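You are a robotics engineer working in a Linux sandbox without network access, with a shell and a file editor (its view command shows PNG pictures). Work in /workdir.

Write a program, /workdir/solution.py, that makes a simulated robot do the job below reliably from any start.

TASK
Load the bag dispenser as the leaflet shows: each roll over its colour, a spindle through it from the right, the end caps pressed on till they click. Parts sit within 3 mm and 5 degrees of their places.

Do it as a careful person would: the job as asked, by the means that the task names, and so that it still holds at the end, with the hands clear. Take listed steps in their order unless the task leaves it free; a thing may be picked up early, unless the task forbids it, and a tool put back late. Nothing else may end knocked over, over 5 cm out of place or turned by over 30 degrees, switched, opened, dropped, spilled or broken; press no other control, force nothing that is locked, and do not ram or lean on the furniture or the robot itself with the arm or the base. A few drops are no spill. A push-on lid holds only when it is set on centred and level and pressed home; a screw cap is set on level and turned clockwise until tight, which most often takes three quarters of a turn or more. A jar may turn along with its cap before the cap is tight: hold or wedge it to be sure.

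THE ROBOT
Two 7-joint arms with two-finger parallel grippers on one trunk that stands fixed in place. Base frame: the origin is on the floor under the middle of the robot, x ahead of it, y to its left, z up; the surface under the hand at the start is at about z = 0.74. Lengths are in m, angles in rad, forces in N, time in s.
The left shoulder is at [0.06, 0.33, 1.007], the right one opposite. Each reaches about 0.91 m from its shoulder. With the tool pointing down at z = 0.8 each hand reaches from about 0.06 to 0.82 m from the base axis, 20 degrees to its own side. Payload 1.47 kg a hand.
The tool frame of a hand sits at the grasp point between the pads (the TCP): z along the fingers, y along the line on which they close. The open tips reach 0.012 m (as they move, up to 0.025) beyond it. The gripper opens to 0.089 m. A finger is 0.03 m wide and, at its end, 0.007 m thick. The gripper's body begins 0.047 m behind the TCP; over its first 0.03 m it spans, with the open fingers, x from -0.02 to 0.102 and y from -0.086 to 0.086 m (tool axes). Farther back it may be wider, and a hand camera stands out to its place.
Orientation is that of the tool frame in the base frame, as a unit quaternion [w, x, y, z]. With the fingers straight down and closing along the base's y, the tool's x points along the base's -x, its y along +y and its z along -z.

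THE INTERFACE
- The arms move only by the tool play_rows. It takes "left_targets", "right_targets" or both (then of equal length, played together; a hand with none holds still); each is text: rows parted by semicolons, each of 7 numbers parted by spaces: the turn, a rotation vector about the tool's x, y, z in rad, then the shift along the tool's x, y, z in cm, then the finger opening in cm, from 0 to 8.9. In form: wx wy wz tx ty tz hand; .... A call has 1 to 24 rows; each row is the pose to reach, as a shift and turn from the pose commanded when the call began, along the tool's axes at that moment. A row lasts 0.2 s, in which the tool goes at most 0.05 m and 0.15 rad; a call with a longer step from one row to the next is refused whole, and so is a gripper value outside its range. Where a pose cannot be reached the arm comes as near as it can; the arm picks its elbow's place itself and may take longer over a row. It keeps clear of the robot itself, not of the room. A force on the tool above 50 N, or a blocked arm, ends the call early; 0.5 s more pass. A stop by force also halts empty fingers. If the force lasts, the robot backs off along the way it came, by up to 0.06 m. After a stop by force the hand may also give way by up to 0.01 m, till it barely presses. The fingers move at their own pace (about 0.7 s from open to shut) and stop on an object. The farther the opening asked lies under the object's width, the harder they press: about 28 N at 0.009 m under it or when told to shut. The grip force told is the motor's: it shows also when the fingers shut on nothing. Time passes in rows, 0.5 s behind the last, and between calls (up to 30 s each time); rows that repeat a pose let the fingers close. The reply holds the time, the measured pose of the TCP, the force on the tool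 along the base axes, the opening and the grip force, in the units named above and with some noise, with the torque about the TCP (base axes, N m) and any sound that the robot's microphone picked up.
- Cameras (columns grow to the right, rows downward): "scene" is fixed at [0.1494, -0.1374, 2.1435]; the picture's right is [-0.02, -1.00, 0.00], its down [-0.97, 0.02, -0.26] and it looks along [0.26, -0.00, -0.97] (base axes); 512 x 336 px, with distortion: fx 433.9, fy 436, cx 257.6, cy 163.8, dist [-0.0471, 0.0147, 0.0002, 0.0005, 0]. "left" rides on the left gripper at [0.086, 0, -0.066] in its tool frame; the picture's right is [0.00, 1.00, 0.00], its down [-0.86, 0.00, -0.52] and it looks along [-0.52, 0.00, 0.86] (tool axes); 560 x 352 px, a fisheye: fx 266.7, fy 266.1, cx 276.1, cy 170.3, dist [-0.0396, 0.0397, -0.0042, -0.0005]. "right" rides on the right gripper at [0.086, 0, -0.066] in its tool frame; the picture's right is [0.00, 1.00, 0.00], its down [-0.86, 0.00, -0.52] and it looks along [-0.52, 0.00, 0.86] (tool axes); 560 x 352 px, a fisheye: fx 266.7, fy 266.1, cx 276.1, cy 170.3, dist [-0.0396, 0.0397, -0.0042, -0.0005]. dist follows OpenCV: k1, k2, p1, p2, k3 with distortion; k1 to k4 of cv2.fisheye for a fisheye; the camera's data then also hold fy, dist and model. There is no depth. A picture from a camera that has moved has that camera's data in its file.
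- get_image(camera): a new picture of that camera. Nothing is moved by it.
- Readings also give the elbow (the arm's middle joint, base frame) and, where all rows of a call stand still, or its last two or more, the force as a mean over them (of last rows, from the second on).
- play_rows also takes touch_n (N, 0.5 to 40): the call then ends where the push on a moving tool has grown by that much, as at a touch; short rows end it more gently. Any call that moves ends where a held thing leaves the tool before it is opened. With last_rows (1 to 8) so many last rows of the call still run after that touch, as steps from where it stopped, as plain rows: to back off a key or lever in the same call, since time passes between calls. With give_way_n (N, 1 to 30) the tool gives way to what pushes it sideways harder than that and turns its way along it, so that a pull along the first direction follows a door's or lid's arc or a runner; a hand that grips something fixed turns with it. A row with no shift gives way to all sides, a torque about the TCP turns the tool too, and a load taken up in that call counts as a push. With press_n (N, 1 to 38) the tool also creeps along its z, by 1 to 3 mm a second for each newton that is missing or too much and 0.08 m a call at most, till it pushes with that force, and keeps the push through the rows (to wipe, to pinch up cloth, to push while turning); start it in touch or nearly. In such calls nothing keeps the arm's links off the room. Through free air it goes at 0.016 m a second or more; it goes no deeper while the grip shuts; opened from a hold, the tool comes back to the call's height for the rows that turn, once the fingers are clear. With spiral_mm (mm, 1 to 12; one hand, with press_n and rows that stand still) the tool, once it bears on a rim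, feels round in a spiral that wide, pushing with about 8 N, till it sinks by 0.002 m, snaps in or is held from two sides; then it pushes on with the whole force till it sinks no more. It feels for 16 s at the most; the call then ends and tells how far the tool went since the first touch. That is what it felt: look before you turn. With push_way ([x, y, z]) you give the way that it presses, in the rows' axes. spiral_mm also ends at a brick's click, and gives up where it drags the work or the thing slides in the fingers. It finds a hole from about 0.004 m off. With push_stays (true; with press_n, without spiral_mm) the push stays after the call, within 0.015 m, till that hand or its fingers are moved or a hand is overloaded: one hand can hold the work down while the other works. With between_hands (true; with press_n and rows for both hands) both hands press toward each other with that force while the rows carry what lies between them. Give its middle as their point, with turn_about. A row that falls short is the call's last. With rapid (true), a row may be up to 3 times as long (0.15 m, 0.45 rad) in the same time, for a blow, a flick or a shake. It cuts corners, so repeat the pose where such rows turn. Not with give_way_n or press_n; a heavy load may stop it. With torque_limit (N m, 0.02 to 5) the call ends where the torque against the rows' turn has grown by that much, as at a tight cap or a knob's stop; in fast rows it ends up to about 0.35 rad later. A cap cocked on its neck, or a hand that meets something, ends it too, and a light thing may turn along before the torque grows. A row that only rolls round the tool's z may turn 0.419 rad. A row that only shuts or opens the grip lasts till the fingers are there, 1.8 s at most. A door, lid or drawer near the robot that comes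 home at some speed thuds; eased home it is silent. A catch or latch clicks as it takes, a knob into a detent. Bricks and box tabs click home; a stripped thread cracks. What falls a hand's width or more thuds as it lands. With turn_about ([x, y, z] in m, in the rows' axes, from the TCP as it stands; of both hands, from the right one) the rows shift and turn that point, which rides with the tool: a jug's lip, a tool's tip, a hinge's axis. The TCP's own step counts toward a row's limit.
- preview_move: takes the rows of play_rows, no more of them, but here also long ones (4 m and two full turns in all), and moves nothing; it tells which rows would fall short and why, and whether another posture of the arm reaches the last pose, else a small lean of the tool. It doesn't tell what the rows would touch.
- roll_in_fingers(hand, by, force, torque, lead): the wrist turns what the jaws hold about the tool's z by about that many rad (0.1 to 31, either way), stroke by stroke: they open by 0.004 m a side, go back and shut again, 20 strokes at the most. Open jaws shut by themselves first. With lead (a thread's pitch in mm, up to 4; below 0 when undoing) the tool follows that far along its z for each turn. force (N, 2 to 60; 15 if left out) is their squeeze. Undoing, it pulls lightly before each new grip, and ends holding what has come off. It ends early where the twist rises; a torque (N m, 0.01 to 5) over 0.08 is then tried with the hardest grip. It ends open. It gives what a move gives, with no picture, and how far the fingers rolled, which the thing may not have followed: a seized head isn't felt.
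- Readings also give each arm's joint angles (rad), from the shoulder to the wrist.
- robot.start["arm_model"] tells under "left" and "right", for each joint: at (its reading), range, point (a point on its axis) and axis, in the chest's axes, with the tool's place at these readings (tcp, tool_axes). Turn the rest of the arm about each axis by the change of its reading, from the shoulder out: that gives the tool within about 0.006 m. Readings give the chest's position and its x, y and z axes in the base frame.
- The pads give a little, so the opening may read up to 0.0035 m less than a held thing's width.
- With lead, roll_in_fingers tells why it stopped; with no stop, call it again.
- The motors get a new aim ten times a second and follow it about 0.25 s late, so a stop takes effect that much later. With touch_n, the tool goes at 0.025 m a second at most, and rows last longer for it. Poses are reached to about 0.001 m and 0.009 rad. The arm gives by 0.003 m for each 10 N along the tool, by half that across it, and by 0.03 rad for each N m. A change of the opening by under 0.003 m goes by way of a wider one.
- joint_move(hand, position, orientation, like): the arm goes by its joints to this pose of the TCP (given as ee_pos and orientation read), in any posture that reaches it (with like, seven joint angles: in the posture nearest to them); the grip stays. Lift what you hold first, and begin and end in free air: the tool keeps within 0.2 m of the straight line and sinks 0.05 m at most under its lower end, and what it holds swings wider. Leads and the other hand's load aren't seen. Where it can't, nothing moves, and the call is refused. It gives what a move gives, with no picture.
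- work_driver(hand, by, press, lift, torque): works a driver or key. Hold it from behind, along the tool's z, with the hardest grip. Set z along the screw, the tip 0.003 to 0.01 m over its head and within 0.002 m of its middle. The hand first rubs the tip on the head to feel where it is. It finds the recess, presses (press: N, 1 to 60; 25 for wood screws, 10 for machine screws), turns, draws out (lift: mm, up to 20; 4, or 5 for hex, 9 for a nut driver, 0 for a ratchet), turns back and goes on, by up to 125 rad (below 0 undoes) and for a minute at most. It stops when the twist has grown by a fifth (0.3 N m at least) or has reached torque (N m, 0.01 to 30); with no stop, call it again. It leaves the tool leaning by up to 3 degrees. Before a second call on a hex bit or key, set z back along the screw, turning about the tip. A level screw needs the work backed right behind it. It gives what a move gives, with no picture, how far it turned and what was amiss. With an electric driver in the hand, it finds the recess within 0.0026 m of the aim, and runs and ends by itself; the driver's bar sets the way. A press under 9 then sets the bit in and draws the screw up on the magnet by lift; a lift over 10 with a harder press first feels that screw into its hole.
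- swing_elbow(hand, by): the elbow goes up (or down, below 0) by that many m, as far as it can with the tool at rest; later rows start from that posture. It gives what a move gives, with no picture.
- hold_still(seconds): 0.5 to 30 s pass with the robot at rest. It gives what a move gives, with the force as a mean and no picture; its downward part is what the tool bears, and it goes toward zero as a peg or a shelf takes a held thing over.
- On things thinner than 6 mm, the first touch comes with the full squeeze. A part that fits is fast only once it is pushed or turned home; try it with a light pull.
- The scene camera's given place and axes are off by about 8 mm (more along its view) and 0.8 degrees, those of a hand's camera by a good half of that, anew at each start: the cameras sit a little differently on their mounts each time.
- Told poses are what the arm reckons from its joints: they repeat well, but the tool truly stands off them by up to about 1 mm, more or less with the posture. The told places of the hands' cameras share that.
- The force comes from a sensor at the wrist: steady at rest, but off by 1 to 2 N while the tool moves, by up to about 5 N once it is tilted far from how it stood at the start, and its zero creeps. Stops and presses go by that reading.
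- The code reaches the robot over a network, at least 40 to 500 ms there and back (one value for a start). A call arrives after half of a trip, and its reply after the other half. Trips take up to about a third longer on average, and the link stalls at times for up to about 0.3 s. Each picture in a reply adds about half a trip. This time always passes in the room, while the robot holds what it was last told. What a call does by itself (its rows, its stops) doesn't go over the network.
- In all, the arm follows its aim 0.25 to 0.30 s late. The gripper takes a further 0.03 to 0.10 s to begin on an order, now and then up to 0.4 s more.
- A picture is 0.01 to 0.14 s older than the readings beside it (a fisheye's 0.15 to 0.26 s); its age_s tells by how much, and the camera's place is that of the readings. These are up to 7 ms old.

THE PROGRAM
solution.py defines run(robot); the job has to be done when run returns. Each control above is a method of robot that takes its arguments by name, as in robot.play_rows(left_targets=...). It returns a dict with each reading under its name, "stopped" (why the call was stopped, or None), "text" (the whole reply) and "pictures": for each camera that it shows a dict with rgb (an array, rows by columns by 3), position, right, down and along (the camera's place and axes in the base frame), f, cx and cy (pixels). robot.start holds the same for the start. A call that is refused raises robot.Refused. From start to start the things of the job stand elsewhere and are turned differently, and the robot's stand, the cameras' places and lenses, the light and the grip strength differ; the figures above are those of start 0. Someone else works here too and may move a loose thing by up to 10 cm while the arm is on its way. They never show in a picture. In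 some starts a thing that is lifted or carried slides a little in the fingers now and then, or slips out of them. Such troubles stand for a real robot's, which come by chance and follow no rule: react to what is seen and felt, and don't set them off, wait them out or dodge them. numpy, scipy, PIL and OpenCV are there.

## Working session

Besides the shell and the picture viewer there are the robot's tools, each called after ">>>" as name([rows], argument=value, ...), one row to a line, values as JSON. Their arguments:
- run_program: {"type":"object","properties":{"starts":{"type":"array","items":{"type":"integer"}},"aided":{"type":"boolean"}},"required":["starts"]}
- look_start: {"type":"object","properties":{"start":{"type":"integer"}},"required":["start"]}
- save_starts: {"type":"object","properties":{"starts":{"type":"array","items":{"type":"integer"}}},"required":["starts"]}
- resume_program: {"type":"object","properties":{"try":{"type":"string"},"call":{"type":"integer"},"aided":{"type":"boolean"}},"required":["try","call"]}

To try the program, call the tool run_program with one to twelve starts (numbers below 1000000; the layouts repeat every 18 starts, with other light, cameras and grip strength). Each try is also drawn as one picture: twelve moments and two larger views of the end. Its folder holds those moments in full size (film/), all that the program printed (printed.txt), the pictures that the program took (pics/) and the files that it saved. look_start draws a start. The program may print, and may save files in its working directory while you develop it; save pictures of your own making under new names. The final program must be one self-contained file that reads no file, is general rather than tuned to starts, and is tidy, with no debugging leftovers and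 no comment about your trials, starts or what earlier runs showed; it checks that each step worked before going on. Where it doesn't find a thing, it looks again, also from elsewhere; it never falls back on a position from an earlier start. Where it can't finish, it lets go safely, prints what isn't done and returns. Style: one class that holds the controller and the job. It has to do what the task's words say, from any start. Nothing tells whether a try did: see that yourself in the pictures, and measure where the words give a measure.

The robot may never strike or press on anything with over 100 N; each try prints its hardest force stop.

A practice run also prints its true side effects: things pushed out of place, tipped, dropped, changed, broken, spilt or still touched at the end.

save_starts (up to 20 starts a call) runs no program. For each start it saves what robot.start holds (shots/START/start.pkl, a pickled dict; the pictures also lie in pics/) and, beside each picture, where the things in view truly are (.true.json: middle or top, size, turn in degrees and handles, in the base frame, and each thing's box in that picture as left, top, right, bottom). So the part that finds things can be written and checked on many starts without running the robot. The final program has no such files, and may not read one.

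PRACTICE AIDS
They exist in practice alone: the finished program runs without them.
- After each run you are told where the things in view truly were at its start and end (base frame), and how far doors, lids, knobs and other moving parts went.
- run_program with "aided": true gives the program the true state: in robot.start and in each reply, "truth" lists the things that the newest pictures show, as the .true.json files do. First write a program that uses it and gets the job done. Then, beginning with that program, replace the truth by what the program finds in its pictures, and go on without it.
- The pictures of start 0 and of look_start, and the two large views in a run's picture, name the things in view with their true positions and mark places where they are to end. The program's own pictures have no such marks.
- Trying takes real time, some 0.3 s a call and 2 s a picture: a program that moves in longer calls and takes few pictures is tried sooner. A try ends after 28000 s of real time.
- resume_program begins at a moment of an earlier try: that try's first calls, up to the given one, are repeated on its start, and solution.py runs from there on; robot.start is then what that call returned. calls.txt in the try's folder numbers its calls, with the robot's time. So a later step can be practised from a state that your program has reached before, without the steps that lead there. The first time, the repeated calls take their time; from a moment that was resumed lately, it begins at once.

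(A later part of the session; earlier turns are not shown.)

View /workdir/v/right0.png

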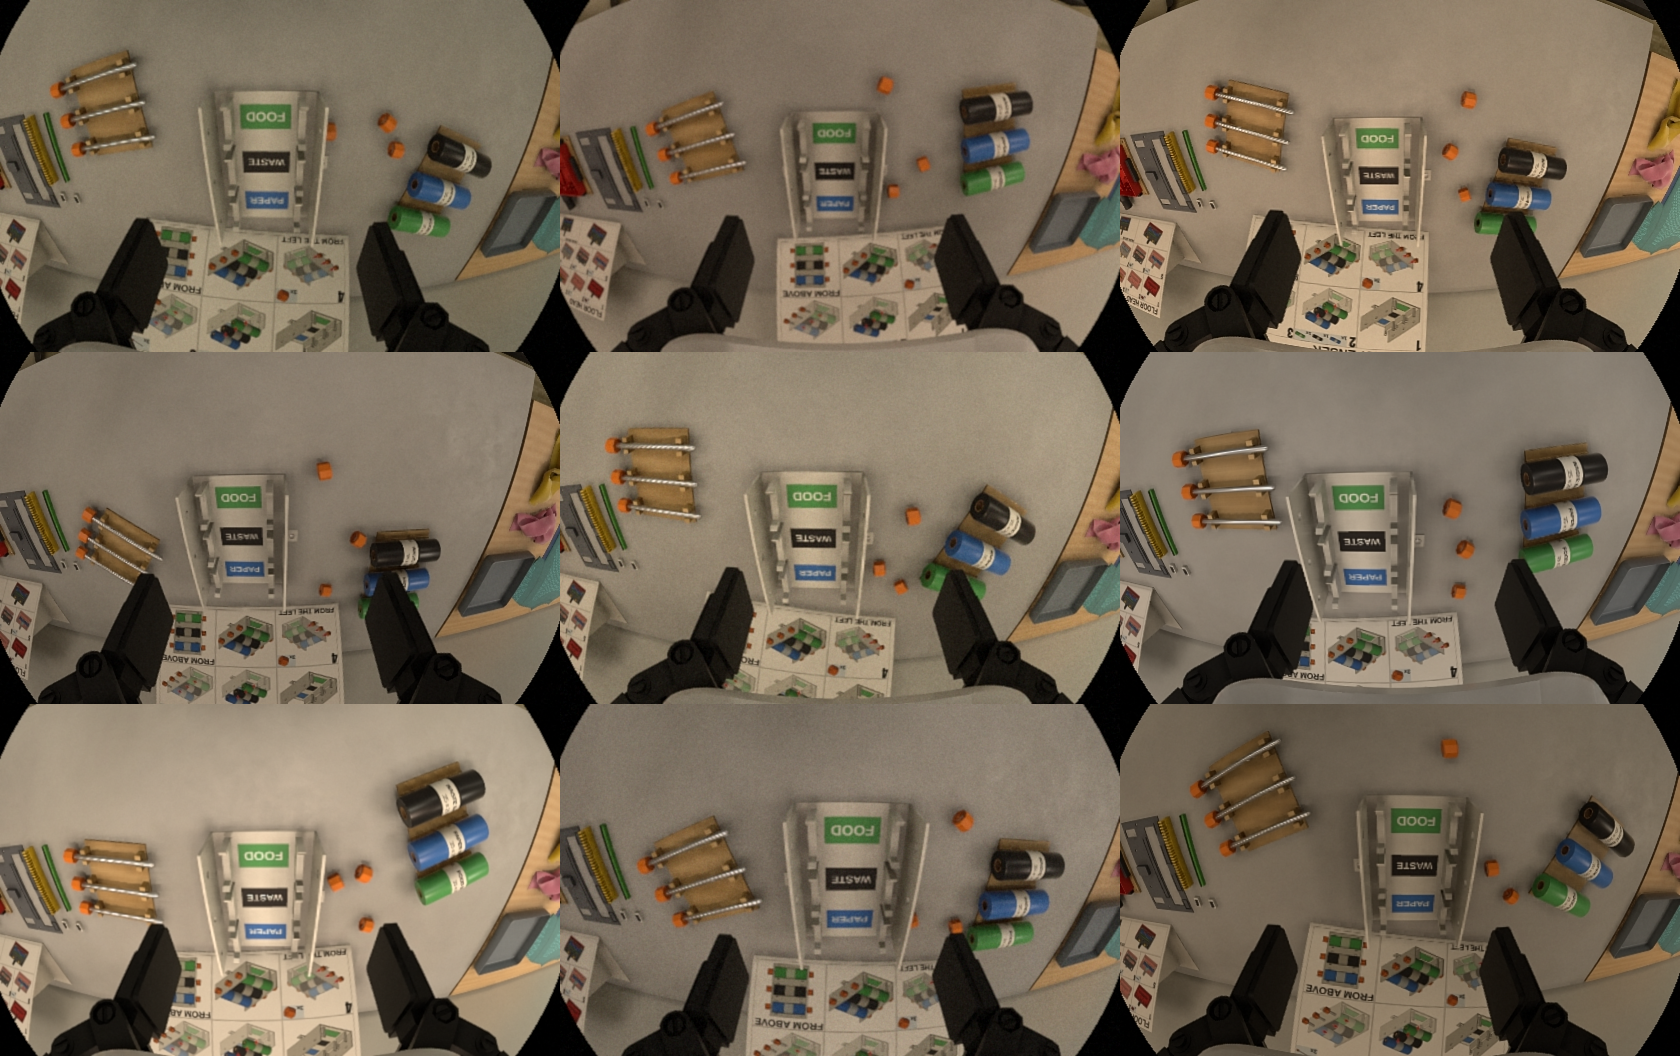

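View /workdir/v/right1.png

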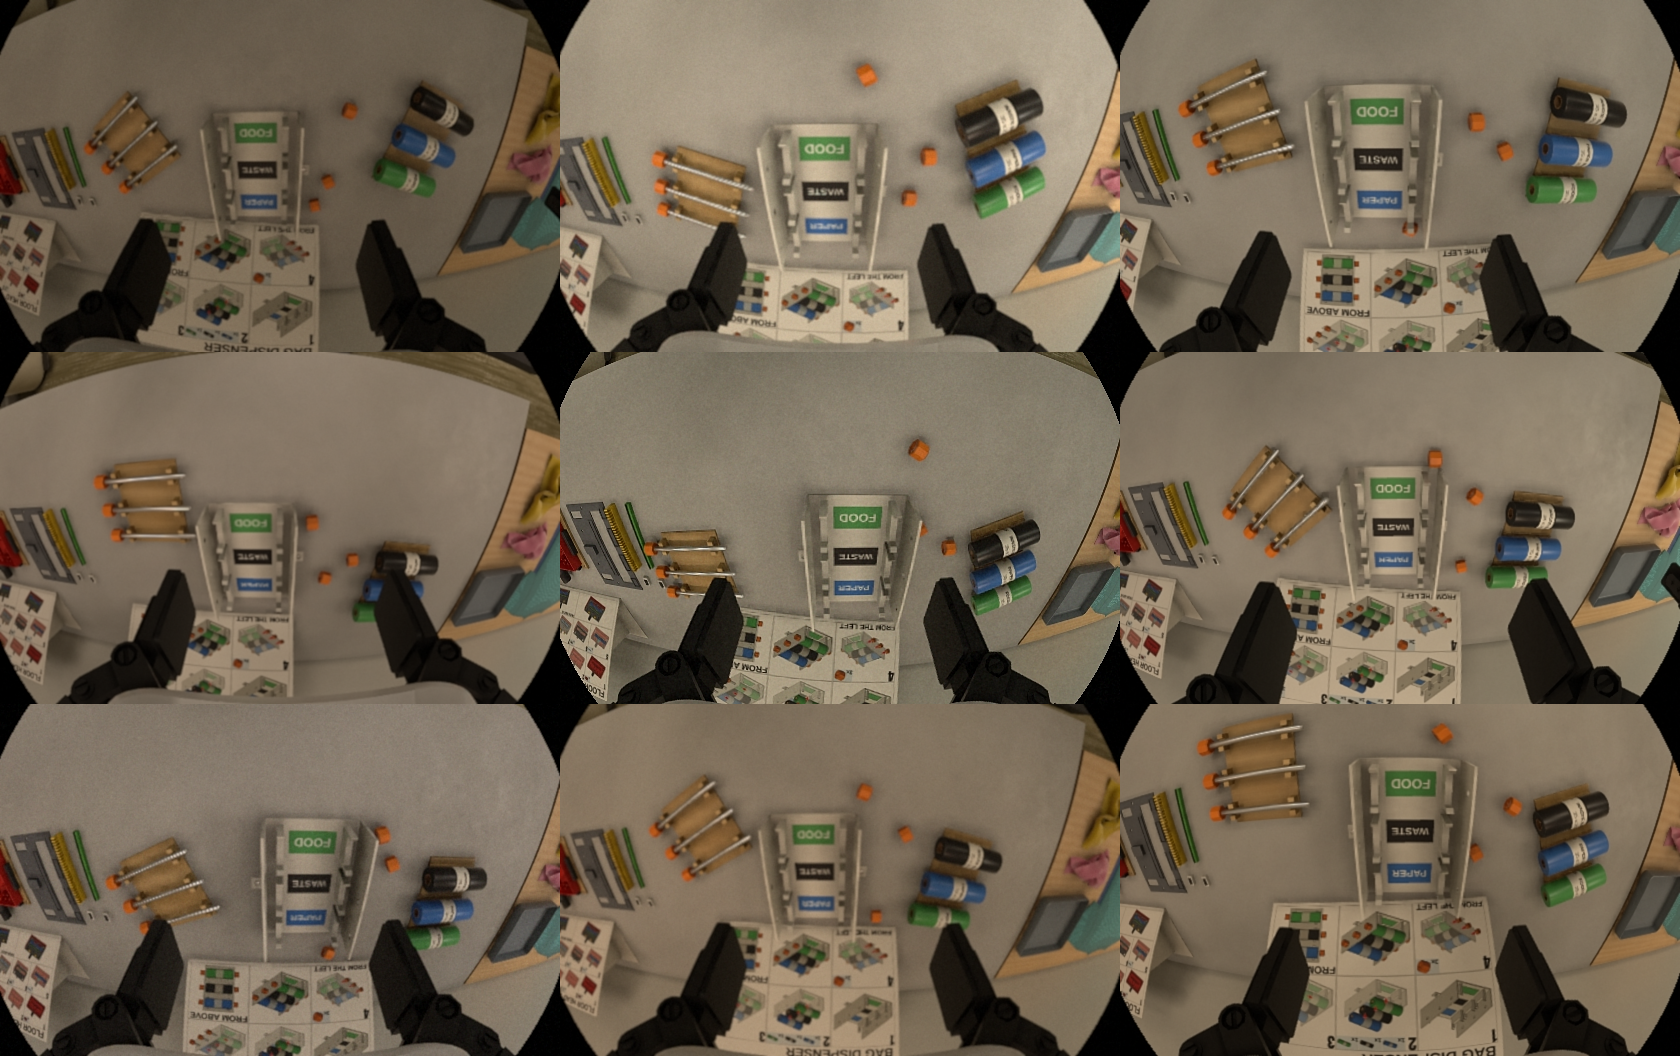

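```bash
cd /workdir; mkdir -p dev; cat > dev/base.py <<'EOF'
import numpy as np, cv2, pickle
from scipy.spatial.transform import Rotation as Rot

def quat_R(q): return Rot.from_quat([q[1],q[2],q[3],q[0]]).as_matrix()
def R_quat(R):
    q=Rot.from_matrix(R).as_quat(); return [float(q[3]),float(q[0]),float(q[1]),float(q[2])]
DOWN=np.diag([-1.,1.,-1.])
def rz(a): return Rot.from_rotvec([0,0,a]).as_matrix()
def tool(yaw,lean=0.):
    """yaw: the way the camera looks; lean: fingers swung towards that way"""
    return rz(np.radians(yaw))@Rot.from_rotvec([0,-np.radians(lean),0]).as_matrix()@DOWN
CAM=np.array([0.086,0,-0.066])
class Dev:
    def __init__(s,robot):
        s.r=robot; s.last=robot.start; s.cmd={}; s.w={}; s.log=[]
        for h in ('left','right'):
            s.cmd[h]=s.pose(h); s.w[h]=8.9 if s.last[h+'_width']>0.085 else max(0,s.last[h+'_width']*100-(0.9 if s.last[h+'_gripper_force']>3 else 0))
    def pose(s,h): return np.array(s.last[h+'_ee_pos']),quat_R(s.last[h+'_orientation'])
    def go(s,h,p=None,R=None,w=None,step=0.04,hold=0,**kw):
        p0,R0=s.cmd[h]
        p=p0 if p is None else np.array(p,float); R=R0 if R is None else R
        if w is not None: s.w[h]=w
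        rv=Rot.from_matrix(R0.T@R).as_rotvec()
        n=max(1,int(np.ceil(max(np.linalg.norm(p-p0)/step,np.linalg.norm(rv)/0.14))))
        P=[(p0+(p-p0)*k/n,R0@Rot.from_rotvec(rv*k/n).as_matrix()) for k in range(1,n+1)]+[(p,R)]*hold
        while P:
            c,P=P[:24],P[24:]
            p0,R0=s.cmd[h]
            rows=';'.join(' '.join('%.5f'%v for v in [*Rot.from_matrix(R0.T@b).as_rotvec(),*(R0.T@(a-p0)*100),s.w[h]]) for a,b in c)
            s.last=s.r.play_rows(**{h+'_targets':rows},**kw)
            s.cmd[h]=c[-1]
            if s.last['stopped']:
                print('STOPPED',s.last['stopped']); s.cmd[h]=s.pose(h); break
        e=s.pose(h)
        print(h,'at',e[0],'err mm',np.round((e[0]-p)*1000,1),'rot',np.round(Rot.from_matrix(e[1]@R.T).as_rotvec(),4),'F',s.last[h+'_ft_force'],'w',s.last[h+'_width'],s.last[h+'_gripper_force'],'J',s.last[h+'_joint angles'],s.last.get('sound'))
        return s.last
    def look(s,h,name=''):
        r=s.r.get_image(camera=h)
        s.log.append(dict(name=name,hand=h,pic=r['pictures'][h],read={k:v for k,v in s.last.items() if k!='pictures'},r={k:v for k,v in r.items() if k!='pictures'}))
        return r
    def view(s,h,campos,yaw,lean,name=''):
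        R=tool(yaw,lean); s.go(h,np.array(campos)-R@CAM,R,hold=1); return s.look(h,name)
    def save(s,n='log.pkl'): pickle.dump(s.log,open(n,'wb'))
EOF
cat dev/base.py > solution.py; cat >> solution.py <<'EOF'
def run(robot):
    d=Dev(robot)
    r=d.go('right',[0.45,-0.2,1.05]); print(r['text']); print(r.keys(), r['pictures'].keys())
    r=d.view('right',[0.50,-0.22,1.08],0,25,'leaflet'); print(r['text'], r.keys())
    d.view('right',[0.55,-0.30,1.05],0,30,'leaflet')
    d.view('right',[0.55,-0.13,1.05],0,30,'leaflet')
    d.view('right',[0.42,-0.18,1.00],0,0,'top')
    d.view('right',[0.50,-0.18,1.02],0,-15,'top')
    d.view('right',[0.56,-0.28,1.02],90,-10,'top')
    d.view('right',[0.56,-0.36,0.97],90,10,'right')
    d.view('right',[0.56,-0.42,0.92],90,30,'right')
    d.view('right',[0.50,-0.40,0.90],90,35,'right')
    d.view('right',[0.62,-0.40,0.90],90,35,'right')
    d.view('right',[0.45,-0.55,0.92],90,0,'spindles')
    d.go('right',[0.35,-0.45,1.05],tool(45))
    d.view('left',[0.56,-0.08,1.02],-90,-10,'top')
    d.view('left',[0.56,0.0,0.97],-90,10,'left')
    d.view('left',[0.56,0.06,0.92],-90,30,'left')
    d.view('left',[0.50,0.04,0.90],-90,35,'left')
    d.view('left',[0.62,0.04,0.90],-90,35,'left')
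    d.view('left',[0.50,0.11,0.90],-90,0,'caps')
    d.go('left',[0.5,0.1,0.95],tool(0))
    d.view('left',[0.40,0.02,0.87],0,0,'caps')
    d.go('left',[0.5,0.1,0.95],tool(0))
    d.view('left',[0.56,0.0,0.93],75,10,'rolls')
    d.save()
EOF
```

```text
(no output)
```

>>> run_program(starts=[0], aided=true)

```text
start 0: the program ran to its end; ended at 48 s after 42 calls; force stops 0; side effects: none; picture: runs/003_start0/film.png
truly, at the start (base frame, m): green bag roll middle [0.681, 0.132, 0.769], turned -15.0 degrees; spindle middle [0.395, -0.456, 0.761], turned 6.0 degrees; black bag roll middle [0.531, 0.173, 0.769], turned -15.0 degrees; spindle middle [0.455, -0.45, 0.761], turned 6.0 degrees; blue bag roll middle [0.606, 0.153, 0.769], turned -15.0 degrees; spindle middle [0.513, -0.444, 0.761], turned -174.0 degrees; end cap middle [0.483, 0.013, 0.753], turned 53.0 degrees; end cap middle [0.501, -0.081, 0.753], turned 92.0 degrees; end cap middle [0.529, 0.038, 0.753], turned 80.0 degrees; roll board middle [0.606, 0.153, 0.744], turned -105.0 degrees; spindle rest middle [0.453, -0.442, 0.752], turned -84.0 degrees; yellow cloth middle [0.372, 0.586, 0.757], its own corners [[0.291, 0.613, 0.741], [0.308, 0.533, 0.741], [0.489, 0.538, 0.741], [0.344, 0.66, 0.769]], 28% lying open; pink cloth middle [0.542, 0.588, 0.759], its own corners [[0.475, 0.647, 0.741], [0.534, 0.601, 0.741], [0.563, 0.47, 0.741], [0.502, 0.645, 0.753]], 22% lying open; dispenser leaflet middle [0.806, -0.23, 0.873], turned -95.0 degrees
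truly, at the end (base frame, m): green bag roll middle [0.681, 0.132, 0.769], turned -15.0 degrees; spindle middle [0.395, -0.456, 0.761], turned 6.0 degrees; black bag roll middle [0.531, 0.173, 0.769], turned -15.0 degrees; spindle middle [0.455, -0.45, 0.761], turned 6.0 degrees; blue bag roll middle [0.606, 0.153, 0.769], turned -15.0 degrees; spindle middle [0.513, -0.444, 0.761], turned -174.0 degrees; end cap middle [0.483, 0.013, 0.753], turned 53.0 degrees; end cap middle [0.501, -0.081, 0.753], turned 92.0 degrees; end cap middle [0.529, 0.038, 0.753], turned 80.0 degrees; roll board middle [0.606, 0.153, 0.744], turned -105.0 degrees; cloth tray middle [0.735, 0.52, 0.757], turned -90.0 degrees; pink cloth middle [0.542, 0.588, 0.759], its own corners [[0.475, 0.647, 0.741], [0.534, 0.601, 0.741], [0.563, 0.47, 0.741], [0.502, 0.645, 0.753]], 22% lying open
.1  97.4   7.6] rot [-0.3805  0.1343 -0.594 ] F [0.0, -0.2, -0.2] w 0.0889 0.1 J [2.091, -1.773, -1.143, 2.248, -1.492, 1.817, -2.937] None
right at [ 0.5344 -0.2257  0.9017] err mm [-85.6  66.    6.4] rot [-0.3782  0.1416 -0.6029] F [0.0, 0.0, -0.2] w 0.0889 0.1 J [2.126, -1.826, -1.11, 2.112, -1.562, 1.876, -3.058] None
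right at [ 0.2946 -0.2722  0.9338] err mm [-155.4  191.8   79.8] rot [-0.3802  0.1402 -0.597 ] F [0.5, 0.0, -0.2] w 0.0889 0.2 J [2.053, -1.534, -1.025, 2.417, -0.881, 2.232, -2.576] None
right at [ 0.2662 -0.143   1.1115] err mm [-83.8 307.   61.5] rot [-0.3786  0.1396 -0.6037] F [0.2, -0.1, -0.2] w 0.0889 0.1 J [2.295, -0.822, -0.929, 1.874, -0.429, 2.135, -1.834] None
left at [ 0.5233 -0.0309  0.9701] err mm [-36.7 122.3  30. ] rot [-0.0449 -0.036   0.4275] F [0.2, 0.2, -0.1] w 0.0889 0.0 J [3.06, -1.119, -1.532, 1.265, -1.162, 1.861, -3.058] None
left at [0.501  0.0204 0.9479] err mm [-59.  116.6  28. ] rot [-0.045  -0.0374  0.4221] F [0.0, 0.1, -0.3] w 0.0889 0.0 J [2.501, -1.265, -1.328, 1.932, -1.271, 1.463, -2.944] None
left at [0.4818 0.064  0.9309] err mm [-78.2 111.5  25.1] rot [-0.0437 -0.0433  0.4278] F [0.4, -0.2, -0.5] w 0.0889 0.1 J [2.107, -1.525, -1.325, 2.34, -1.504, 1.155, -2.948] None
left at [0.4351 0.0205 0.9193] err mm [-64.9  88.8  24. ] rot [-0.043  -0.0421  0.4259] F [0.1, -0.2, -0.5] w 0.0889 0.1 J [2.14, -1.552, -1.377, 2.464, -1.665, 1.063, -2.77] None
left at [0.5436 0.0681 0.9231] err mm [-76.4 136.4  27.8] rot [-0.0407 -0.041   0.4391] F [0.1, -0.2, -0.3] w 0.0889 0.0 J [2.159, -1.639, -1.368, 2.196, -1.59, 1.119, -3.06] None
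left at [0.5434 0.068  0.9231] err mm [43.4 44.  89.1] rot [-0.6427 -0.1755  0.4164] F [0.0, -0.2, -0.5] w 0.0889 0.1 J [2.157, -1.639, -1.368, 2.196, -1.59, 1.119, -3.058] None
left at [0.4864 0.1858 0.9676] err mm [-13.6  85.8  17.6] rot [-0.6422 -0.1806  0.4165] F [0.4, -0.2, -0.5] w 0.0889 0.1 J [1.735, -1.656, -1.215, 2.433, -1.328, 1.204, -1.667] None
left at [0.5403 0.0423 0.9013] err mm [54.3 22.3 97.3] rot [-0.6444 -0.1765  0.4125] F [-0.2, -0.2, -0.4] w 0.0889 0.0 J [2.206, -1.593, -1.447, 2.187, -1.634, 1.03, -1.433] None
left at [0.4858 0.1858 0.9676] err mm [-14.2  85.8  17.6] rot [-0.6488 -0.1786  0.4127] F [0.2, -0.2, -0.5] w 0.0889 0.1 J [1.73, -1.658, -1.218, 2.436, -1.323, 1.199, -1.674] None
left at [0.585  0.1789 0.9197] err mm [ 0.1 86.  39.8] rot [-0.6437 -0.1767  0.4149] F [-0.2, -0.2, -0.2] w 0.0889 0.0 J [2.0, -1.419, -1.401, 2.094, -1.353, 1.14, -0.412] None
```

```bash
cd /workdir; ls runs/003_start0 runs/003_start0/pics | head -100; head -c 6000 runs/003_start0/printed.txt; cat runs/003_start0/calls.txt | head -20
```

```text
runs/003_start0:
calls.txt
film
film.png
log.pkl
pics
printed.txt
solution.py

runs/003_start0/pics:
000_left.json
000_left.png
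000_right.json
000_right.png
000_scene.json
000_scene.png
003_right.json
003_right.png
005_right.json
005_right.png
008_right.json
008_right.png
010_right.json
010_right.png
012_right.json
012_right.png
015_right.json
015_right.png
017_right.json
017_right.png
019_right.json
019_right.png
021_right.json
021_right.png
024_right.json
024_right.png
026_right.json
026_right.png
030_left.json
030_left.png
032_left.json
032_left.png
034_left.json
034_left.png
037_left.json
037_left.png
039_left.json
039_left.png
041_left.json
041_left.png
045_left.json
045_left.png
049_left.json
049_left.png
right at [ 0.4499 -0.2004  1.0497] err mm [-0.1 -0.4 -0.3] rot [ 0.002 -0.     0.   ] F [0.2, 0.0, -0.2] w 0.0889 0.1 J [1.452, -0.44, -0.932, 2.033, -0.356, 1.393, -2.506] None
time_s: 0.9
left_ee_pos: [0.4303, 0.2924, 1.0529]
left_orientation: [0.001, -0.001, 1.0, -0.001]
left_ft_force: [-0.4, -0.2, -0.1]
left_wrist_torque: [0.01, -0.05, 0.01]
left_width: 0.0889
left_gripper_force: 0.2
left_joint angles: [0.496, -0.387, -0.326, 2.155, -0.124, 1.356, -2.922]
left_elbow: [0.011, 0.3759, 1.297]
right_ee_pos: [0.4499, -0.2004, 1.0497]
right_orientation: [0.001, 0.001, 1.0, 0.0]
right_ft_force: [0.2, 0.0, -0.2]
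right_wrist_torque: [-0.01, 0.03, 0.01]
right_width: 0.0889
right_gripper_force: 0.1
right_joint angles: [1.452, -0.44, -0.932, 2.033, -0.356, 1.393, -2.506]
right_elbow: [0.0901, -0.431, 1.2849]
right joints allow a turn about the tool's z of: [5.76, -1.222]
chest position: [-0.0001, -0.0001, 1.0069]
chest axes: [[1.0, 0.0, 0.0], [0.0, 1.0, 0.0], [0.0, 0.0, 1.0]]
dict_keys(['stopped', 'text', 'time_s', 'left_ee_pos', 'left_orientation', 'left_ft_force', 'left_wrist_torque', 'left_width', 'left_gripper_force', 'left_joint angles', 'left_elbow', 'right_ee_pos', 'right_orientation', 'right_ft_force', 'right_wrist_torque', 'right_width', 'right_gripper_force', 'right_joint angles', 'right_elbow', "right joints allow a turn about the tool's z of", 'chest position', 'chest axes', 'truth', 'pictures']) dict_keys([])
right at [ 0.6062 -0.2196  1.0561] err mm [ 0.4  0.4 -0.4] rot [-0.0035 -0.0012 -0.0028] F [0.1, 0.2, 0.0] w 0.0889 0.2 J [1.574, -0.166, -1.278, 1.977, -0.379, 0.819, -2.669] None
taken dict_keys(['stopped', 'text', 'taken', 'truth', 'pictures'])
right at [ 0.6579 -0.2996  1.0349] err mm [ 0.4  0.4 -0.9] rot [-0.0033  0.0036 -0.003 ] F [0.1, 0.2, 0.1] w 0.0889 0.1 J [1.892, -0.291, -1.737, 1.955, -0.543, 0.667, -2.717] None
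right at [ 0.6575 -0.1301  1.0359] err mm [ 0.  -0.1  0.1] rot [-0.0033  0.0016 -0.003 ] F [0.0, 0.2, 0.0] w 0.0889 0.1 J [2.529, -0.375, -2.007, 1.77, -0.766, 0.836, -2.304] None
right at [ 0.5063 -0.1796  0.9336] err mm [ 0.3  0.4 -0.4] rot [ 0.006 -0.002  0.004] F [0.1, -0.1, 0.1] w 0.0889 0.0 J [2.072, -0.297, -1.662, 2.086, -0.339, 1.051, -2.566] None
right at [ 0.5666 -0.1803  0.9334] err mm [ 0.6 -0.3 -0.6] rot [-0.0003  0.0011 -0.002 ] F [-0.1, -0.1, -0.1] w 0.0889 0.0 J [2.63, -0.695, -2.068, 1.511, -0.468, 1.524, -2.536] None
right at [ 0.5624 -0.1963  0.9375] err mm [ 2.4 10.5 -2.6] rot [-0.0208  0.0222 -0.6034] F [0.2, -0.3, 0.1] w 0.0889 0.0 J [2.59, -1.552, -1.098, 1.571, -1.513, 2.244, -3.061] None
right at [ 0.5314 -0.241   0.9207] err mm [-28.6  22.8   0.8] rot [-0.047   0.0341 -0.6041] F [-0.2, 0.1, 0.0] w 0.0889 0.0 J [2.236, -1.854, -0.988, 2.033, -1.578, 2.089, -3.063] None
right at [ 0.5302 -0.2416  0.9199] err mm [-29.8  70.9  14.1] rot [-0.378   0.1356 -0.5953] F [-0.3, -0.1, -0.2] w 0.0889 0.0 J [2.215, -1.845, -1.002, 2.046, -1.567, 2.065, -3.063] None
right at [ 0.4889 -0.1943  0.9029] err mm [-11.1  97.4   7.6] rot [-0.3805  0.1343 -0.594 ] F [0.0, -0.2, -0.2] w 0.0889 0.1 J [2.091, -1.773, -1.143, 2.248, -1.492, 1.817, -2.937] None
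right at [ 0.5344 -0.2257  0.9017] err mm [-85.6  66.    6.4] rot [-0.3782  0.1416 -0.6029] F [0.0, 0.0, -0.2] w 0.0889 0.1 J [2.126, -1.826, -1.11, 2.112, -1.562, 1.876, -3.058] None
right at [ 0.2946 -0.2722  0.9338] err mm [-155.4  191.8   79.8] rot [-0.3802  0.1402 -0.597 ] F [0.5, 0.0, -0.2] w 0.0889 0.2 J [2.053, -1.534, -1.025, 2.417, -0.881, 2.232, -2.576] None
right at [ 0.2662 -0.143   1.1115] err mm [-83.8 307.   61.5] rot [-0.3786  0.1396 -0.6037] F [0.2, -0.1, -0.2] w 0.0889 0.1 J [2.295, -0.822, -0.929, 1.874, -0.429, 2.135, -1.834] None
left at [ 0.5233 -0.0309  0.9701] err mm [-36.7 122.3  30. ] rot [-0.0449 -0.036   0.4275] F [0.2, 0.2, -0.1] w 0.0889 0.0 J [3.06, -1.119, -1.532, 1.265, -1.162, 1.861, -3.058] None
left at [0.501  0.0204 0.9479] err mm [-59.  116.6  28. ] rot [-0.045  -0.0374  0.4221] F [0.0, 0.1, -0.3] w 0.0889 0.0 J [2.501, -1.265, -1.328, 1.932, -1.271, 1.463, -2.944] None
left at [0.4818 0.064  0.9309] err mm [-78.2 111.5  25.1] rot [-0.0437 -0.0433  0.4278] F [0.4, -0.2, -0.5] w 0.0889 0.1 J [2.107, -1.525, -1.325, 2.34, -1.504, 1.155, -2.948] None
left at [0.4351 0.0205 0.9193] err mm [-64.9  88.8  24. ] rot [-0.043  -0.0421  0.4259] F [0.1, -0.2, -0.5] w 0.0889 0.1 J [2.14, -1.552, -1.377, 2.464, -1.665, 1.063, -2.77] None
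left at [0.5436 0.0681 0.9231] err mm [-76.4 136.4  27.8] rot [-0.0407 -0.041   0.4391] F [0.1, -0.2, -0.3] w 0.0889 0.0 J [2.159, -1.639, -1.368, 2.196, -1.59, 1.119, -3.06] None
left at [0.5434 0.068  0.9231] err mm [43.4 44.  89.1] rot [-0.6427 -0.1755  0.4164] F [0.0, -0.2, -0.5] w 0.0889 0.1 J [2.157, -1.639, -1.368, 2.196, -1.59, 1.119, -3.058] None
left at [0.4864 0.1858 0.9676] err mm [-13.6  85.8  17.6] rot [-0.6422 -0.1806  0.4165] F [0.4, -0.2, -0.5] w 0.0889 0.1 J [1.735, -1.656, -1.215, 2.433, -1.328, 1.204, -1.667] None
left at [0.5403 0.0423 0.9013] err mm [54.3 22.3 97.3] rot [-0.6444 -0.1765  0.4125] F [-0.2, -0.2, -0.4] w 0.0889 0.0 J [2.206, -1.593, -1.447, 2.187, -1.634, 1.03, -1.433] None
left at [0.4858 0.1858 0.9676] err mm [-14.2  85.8  17.6] rot [-0.6488 -0.1786  0.4127] F [0.2, -0.2, -0.5] w 0.0889 0.1 J [1.73, -1.658, -1.218, 2.436, -1.323, 1.199, -1.674] None
left at [0.585  0.1789 0.9197] err mm [ 0.1 86.  39.8] rot [-0.6437 -0.1767  0.4149] F [-0.2, -0.2, -0.2] w 0.0889 0.0 J [2.0, -1.419, -1.401, 2.094, -1.353, 1.14, -0.412] None
1 0.9 s play_rows
2 2.7 s play_rows
3 2.9 s get_image
4 4.5 s play_rows
5 4.7 s get_image
6 6.8 s play_rows
7 7.0 s get_image
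8 9.1 s play_rows
9 9.3 s get_image
10 10.9 s play_rows
11 11.2 s get_image
12 13.6 s play_rows
13 13.8 s get_image
14 15.4 s play_rows
15 15.6 s get_image
16 16.7 s play_rows
17 16.9 s get_image
18 18.3 s play_rows
19 18.5 s get_image
20 19.8 s play_rows
```

View /workdir/runs/003_start0/film.png

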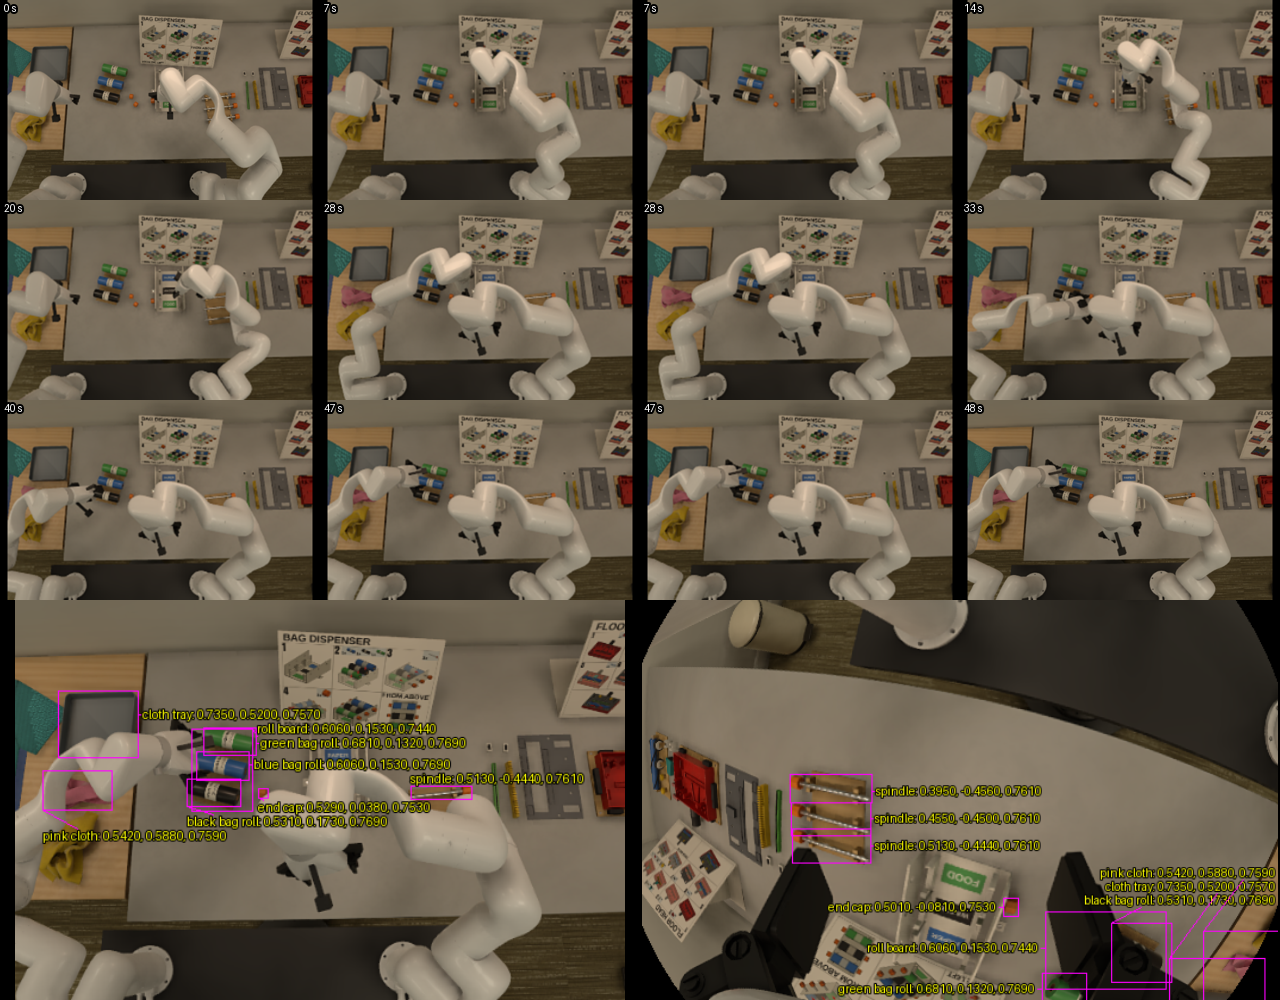

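```bash
cd /workdir; cat > dev/show.py <<'EOF'
import sys,cv2,numpy as np
# usage: show.py out scale cols files...
out,sc,cols=sys.argv[1],float(sys.argv[2]),int(sys.argv[3])
ims=[]
for f in sys.argv[4:]:
    im=cv2.imread(f)
    if 'scene' not in f: im=im[::-1,::-1]
    im=cv2.resize(im,(int(560*sc),int(352*sc)),interpolation=cv2.INTER_CUBIC)
    im=np.clip(im*(235/np.percentile(im,99.5)),0,255).astype(np.uint8)
    cv2.putText(im,f.split('/')[-1],(5,20),0,0.6,(0,255,255),1)
    ims.append(im)
while len(ims)%cols: ims.append(ims[0]*0)
cv2.imwrite(out,np.vstack([np.hstack(ims[i:i+cols]) for i in range(0,len(ims),cols)]))
EOF
P=runs/003_start0/pics; python3 dev/show.py v/a.png 3 1 $P/003_right.png;  python3 dev/show.py v/b.png 1.6 2 $P/005_right.png $P/008_right.png $P/010_right.png $P/012_right.png $P/017_right.png $P/034_left.png
```

```text
(no output)
```

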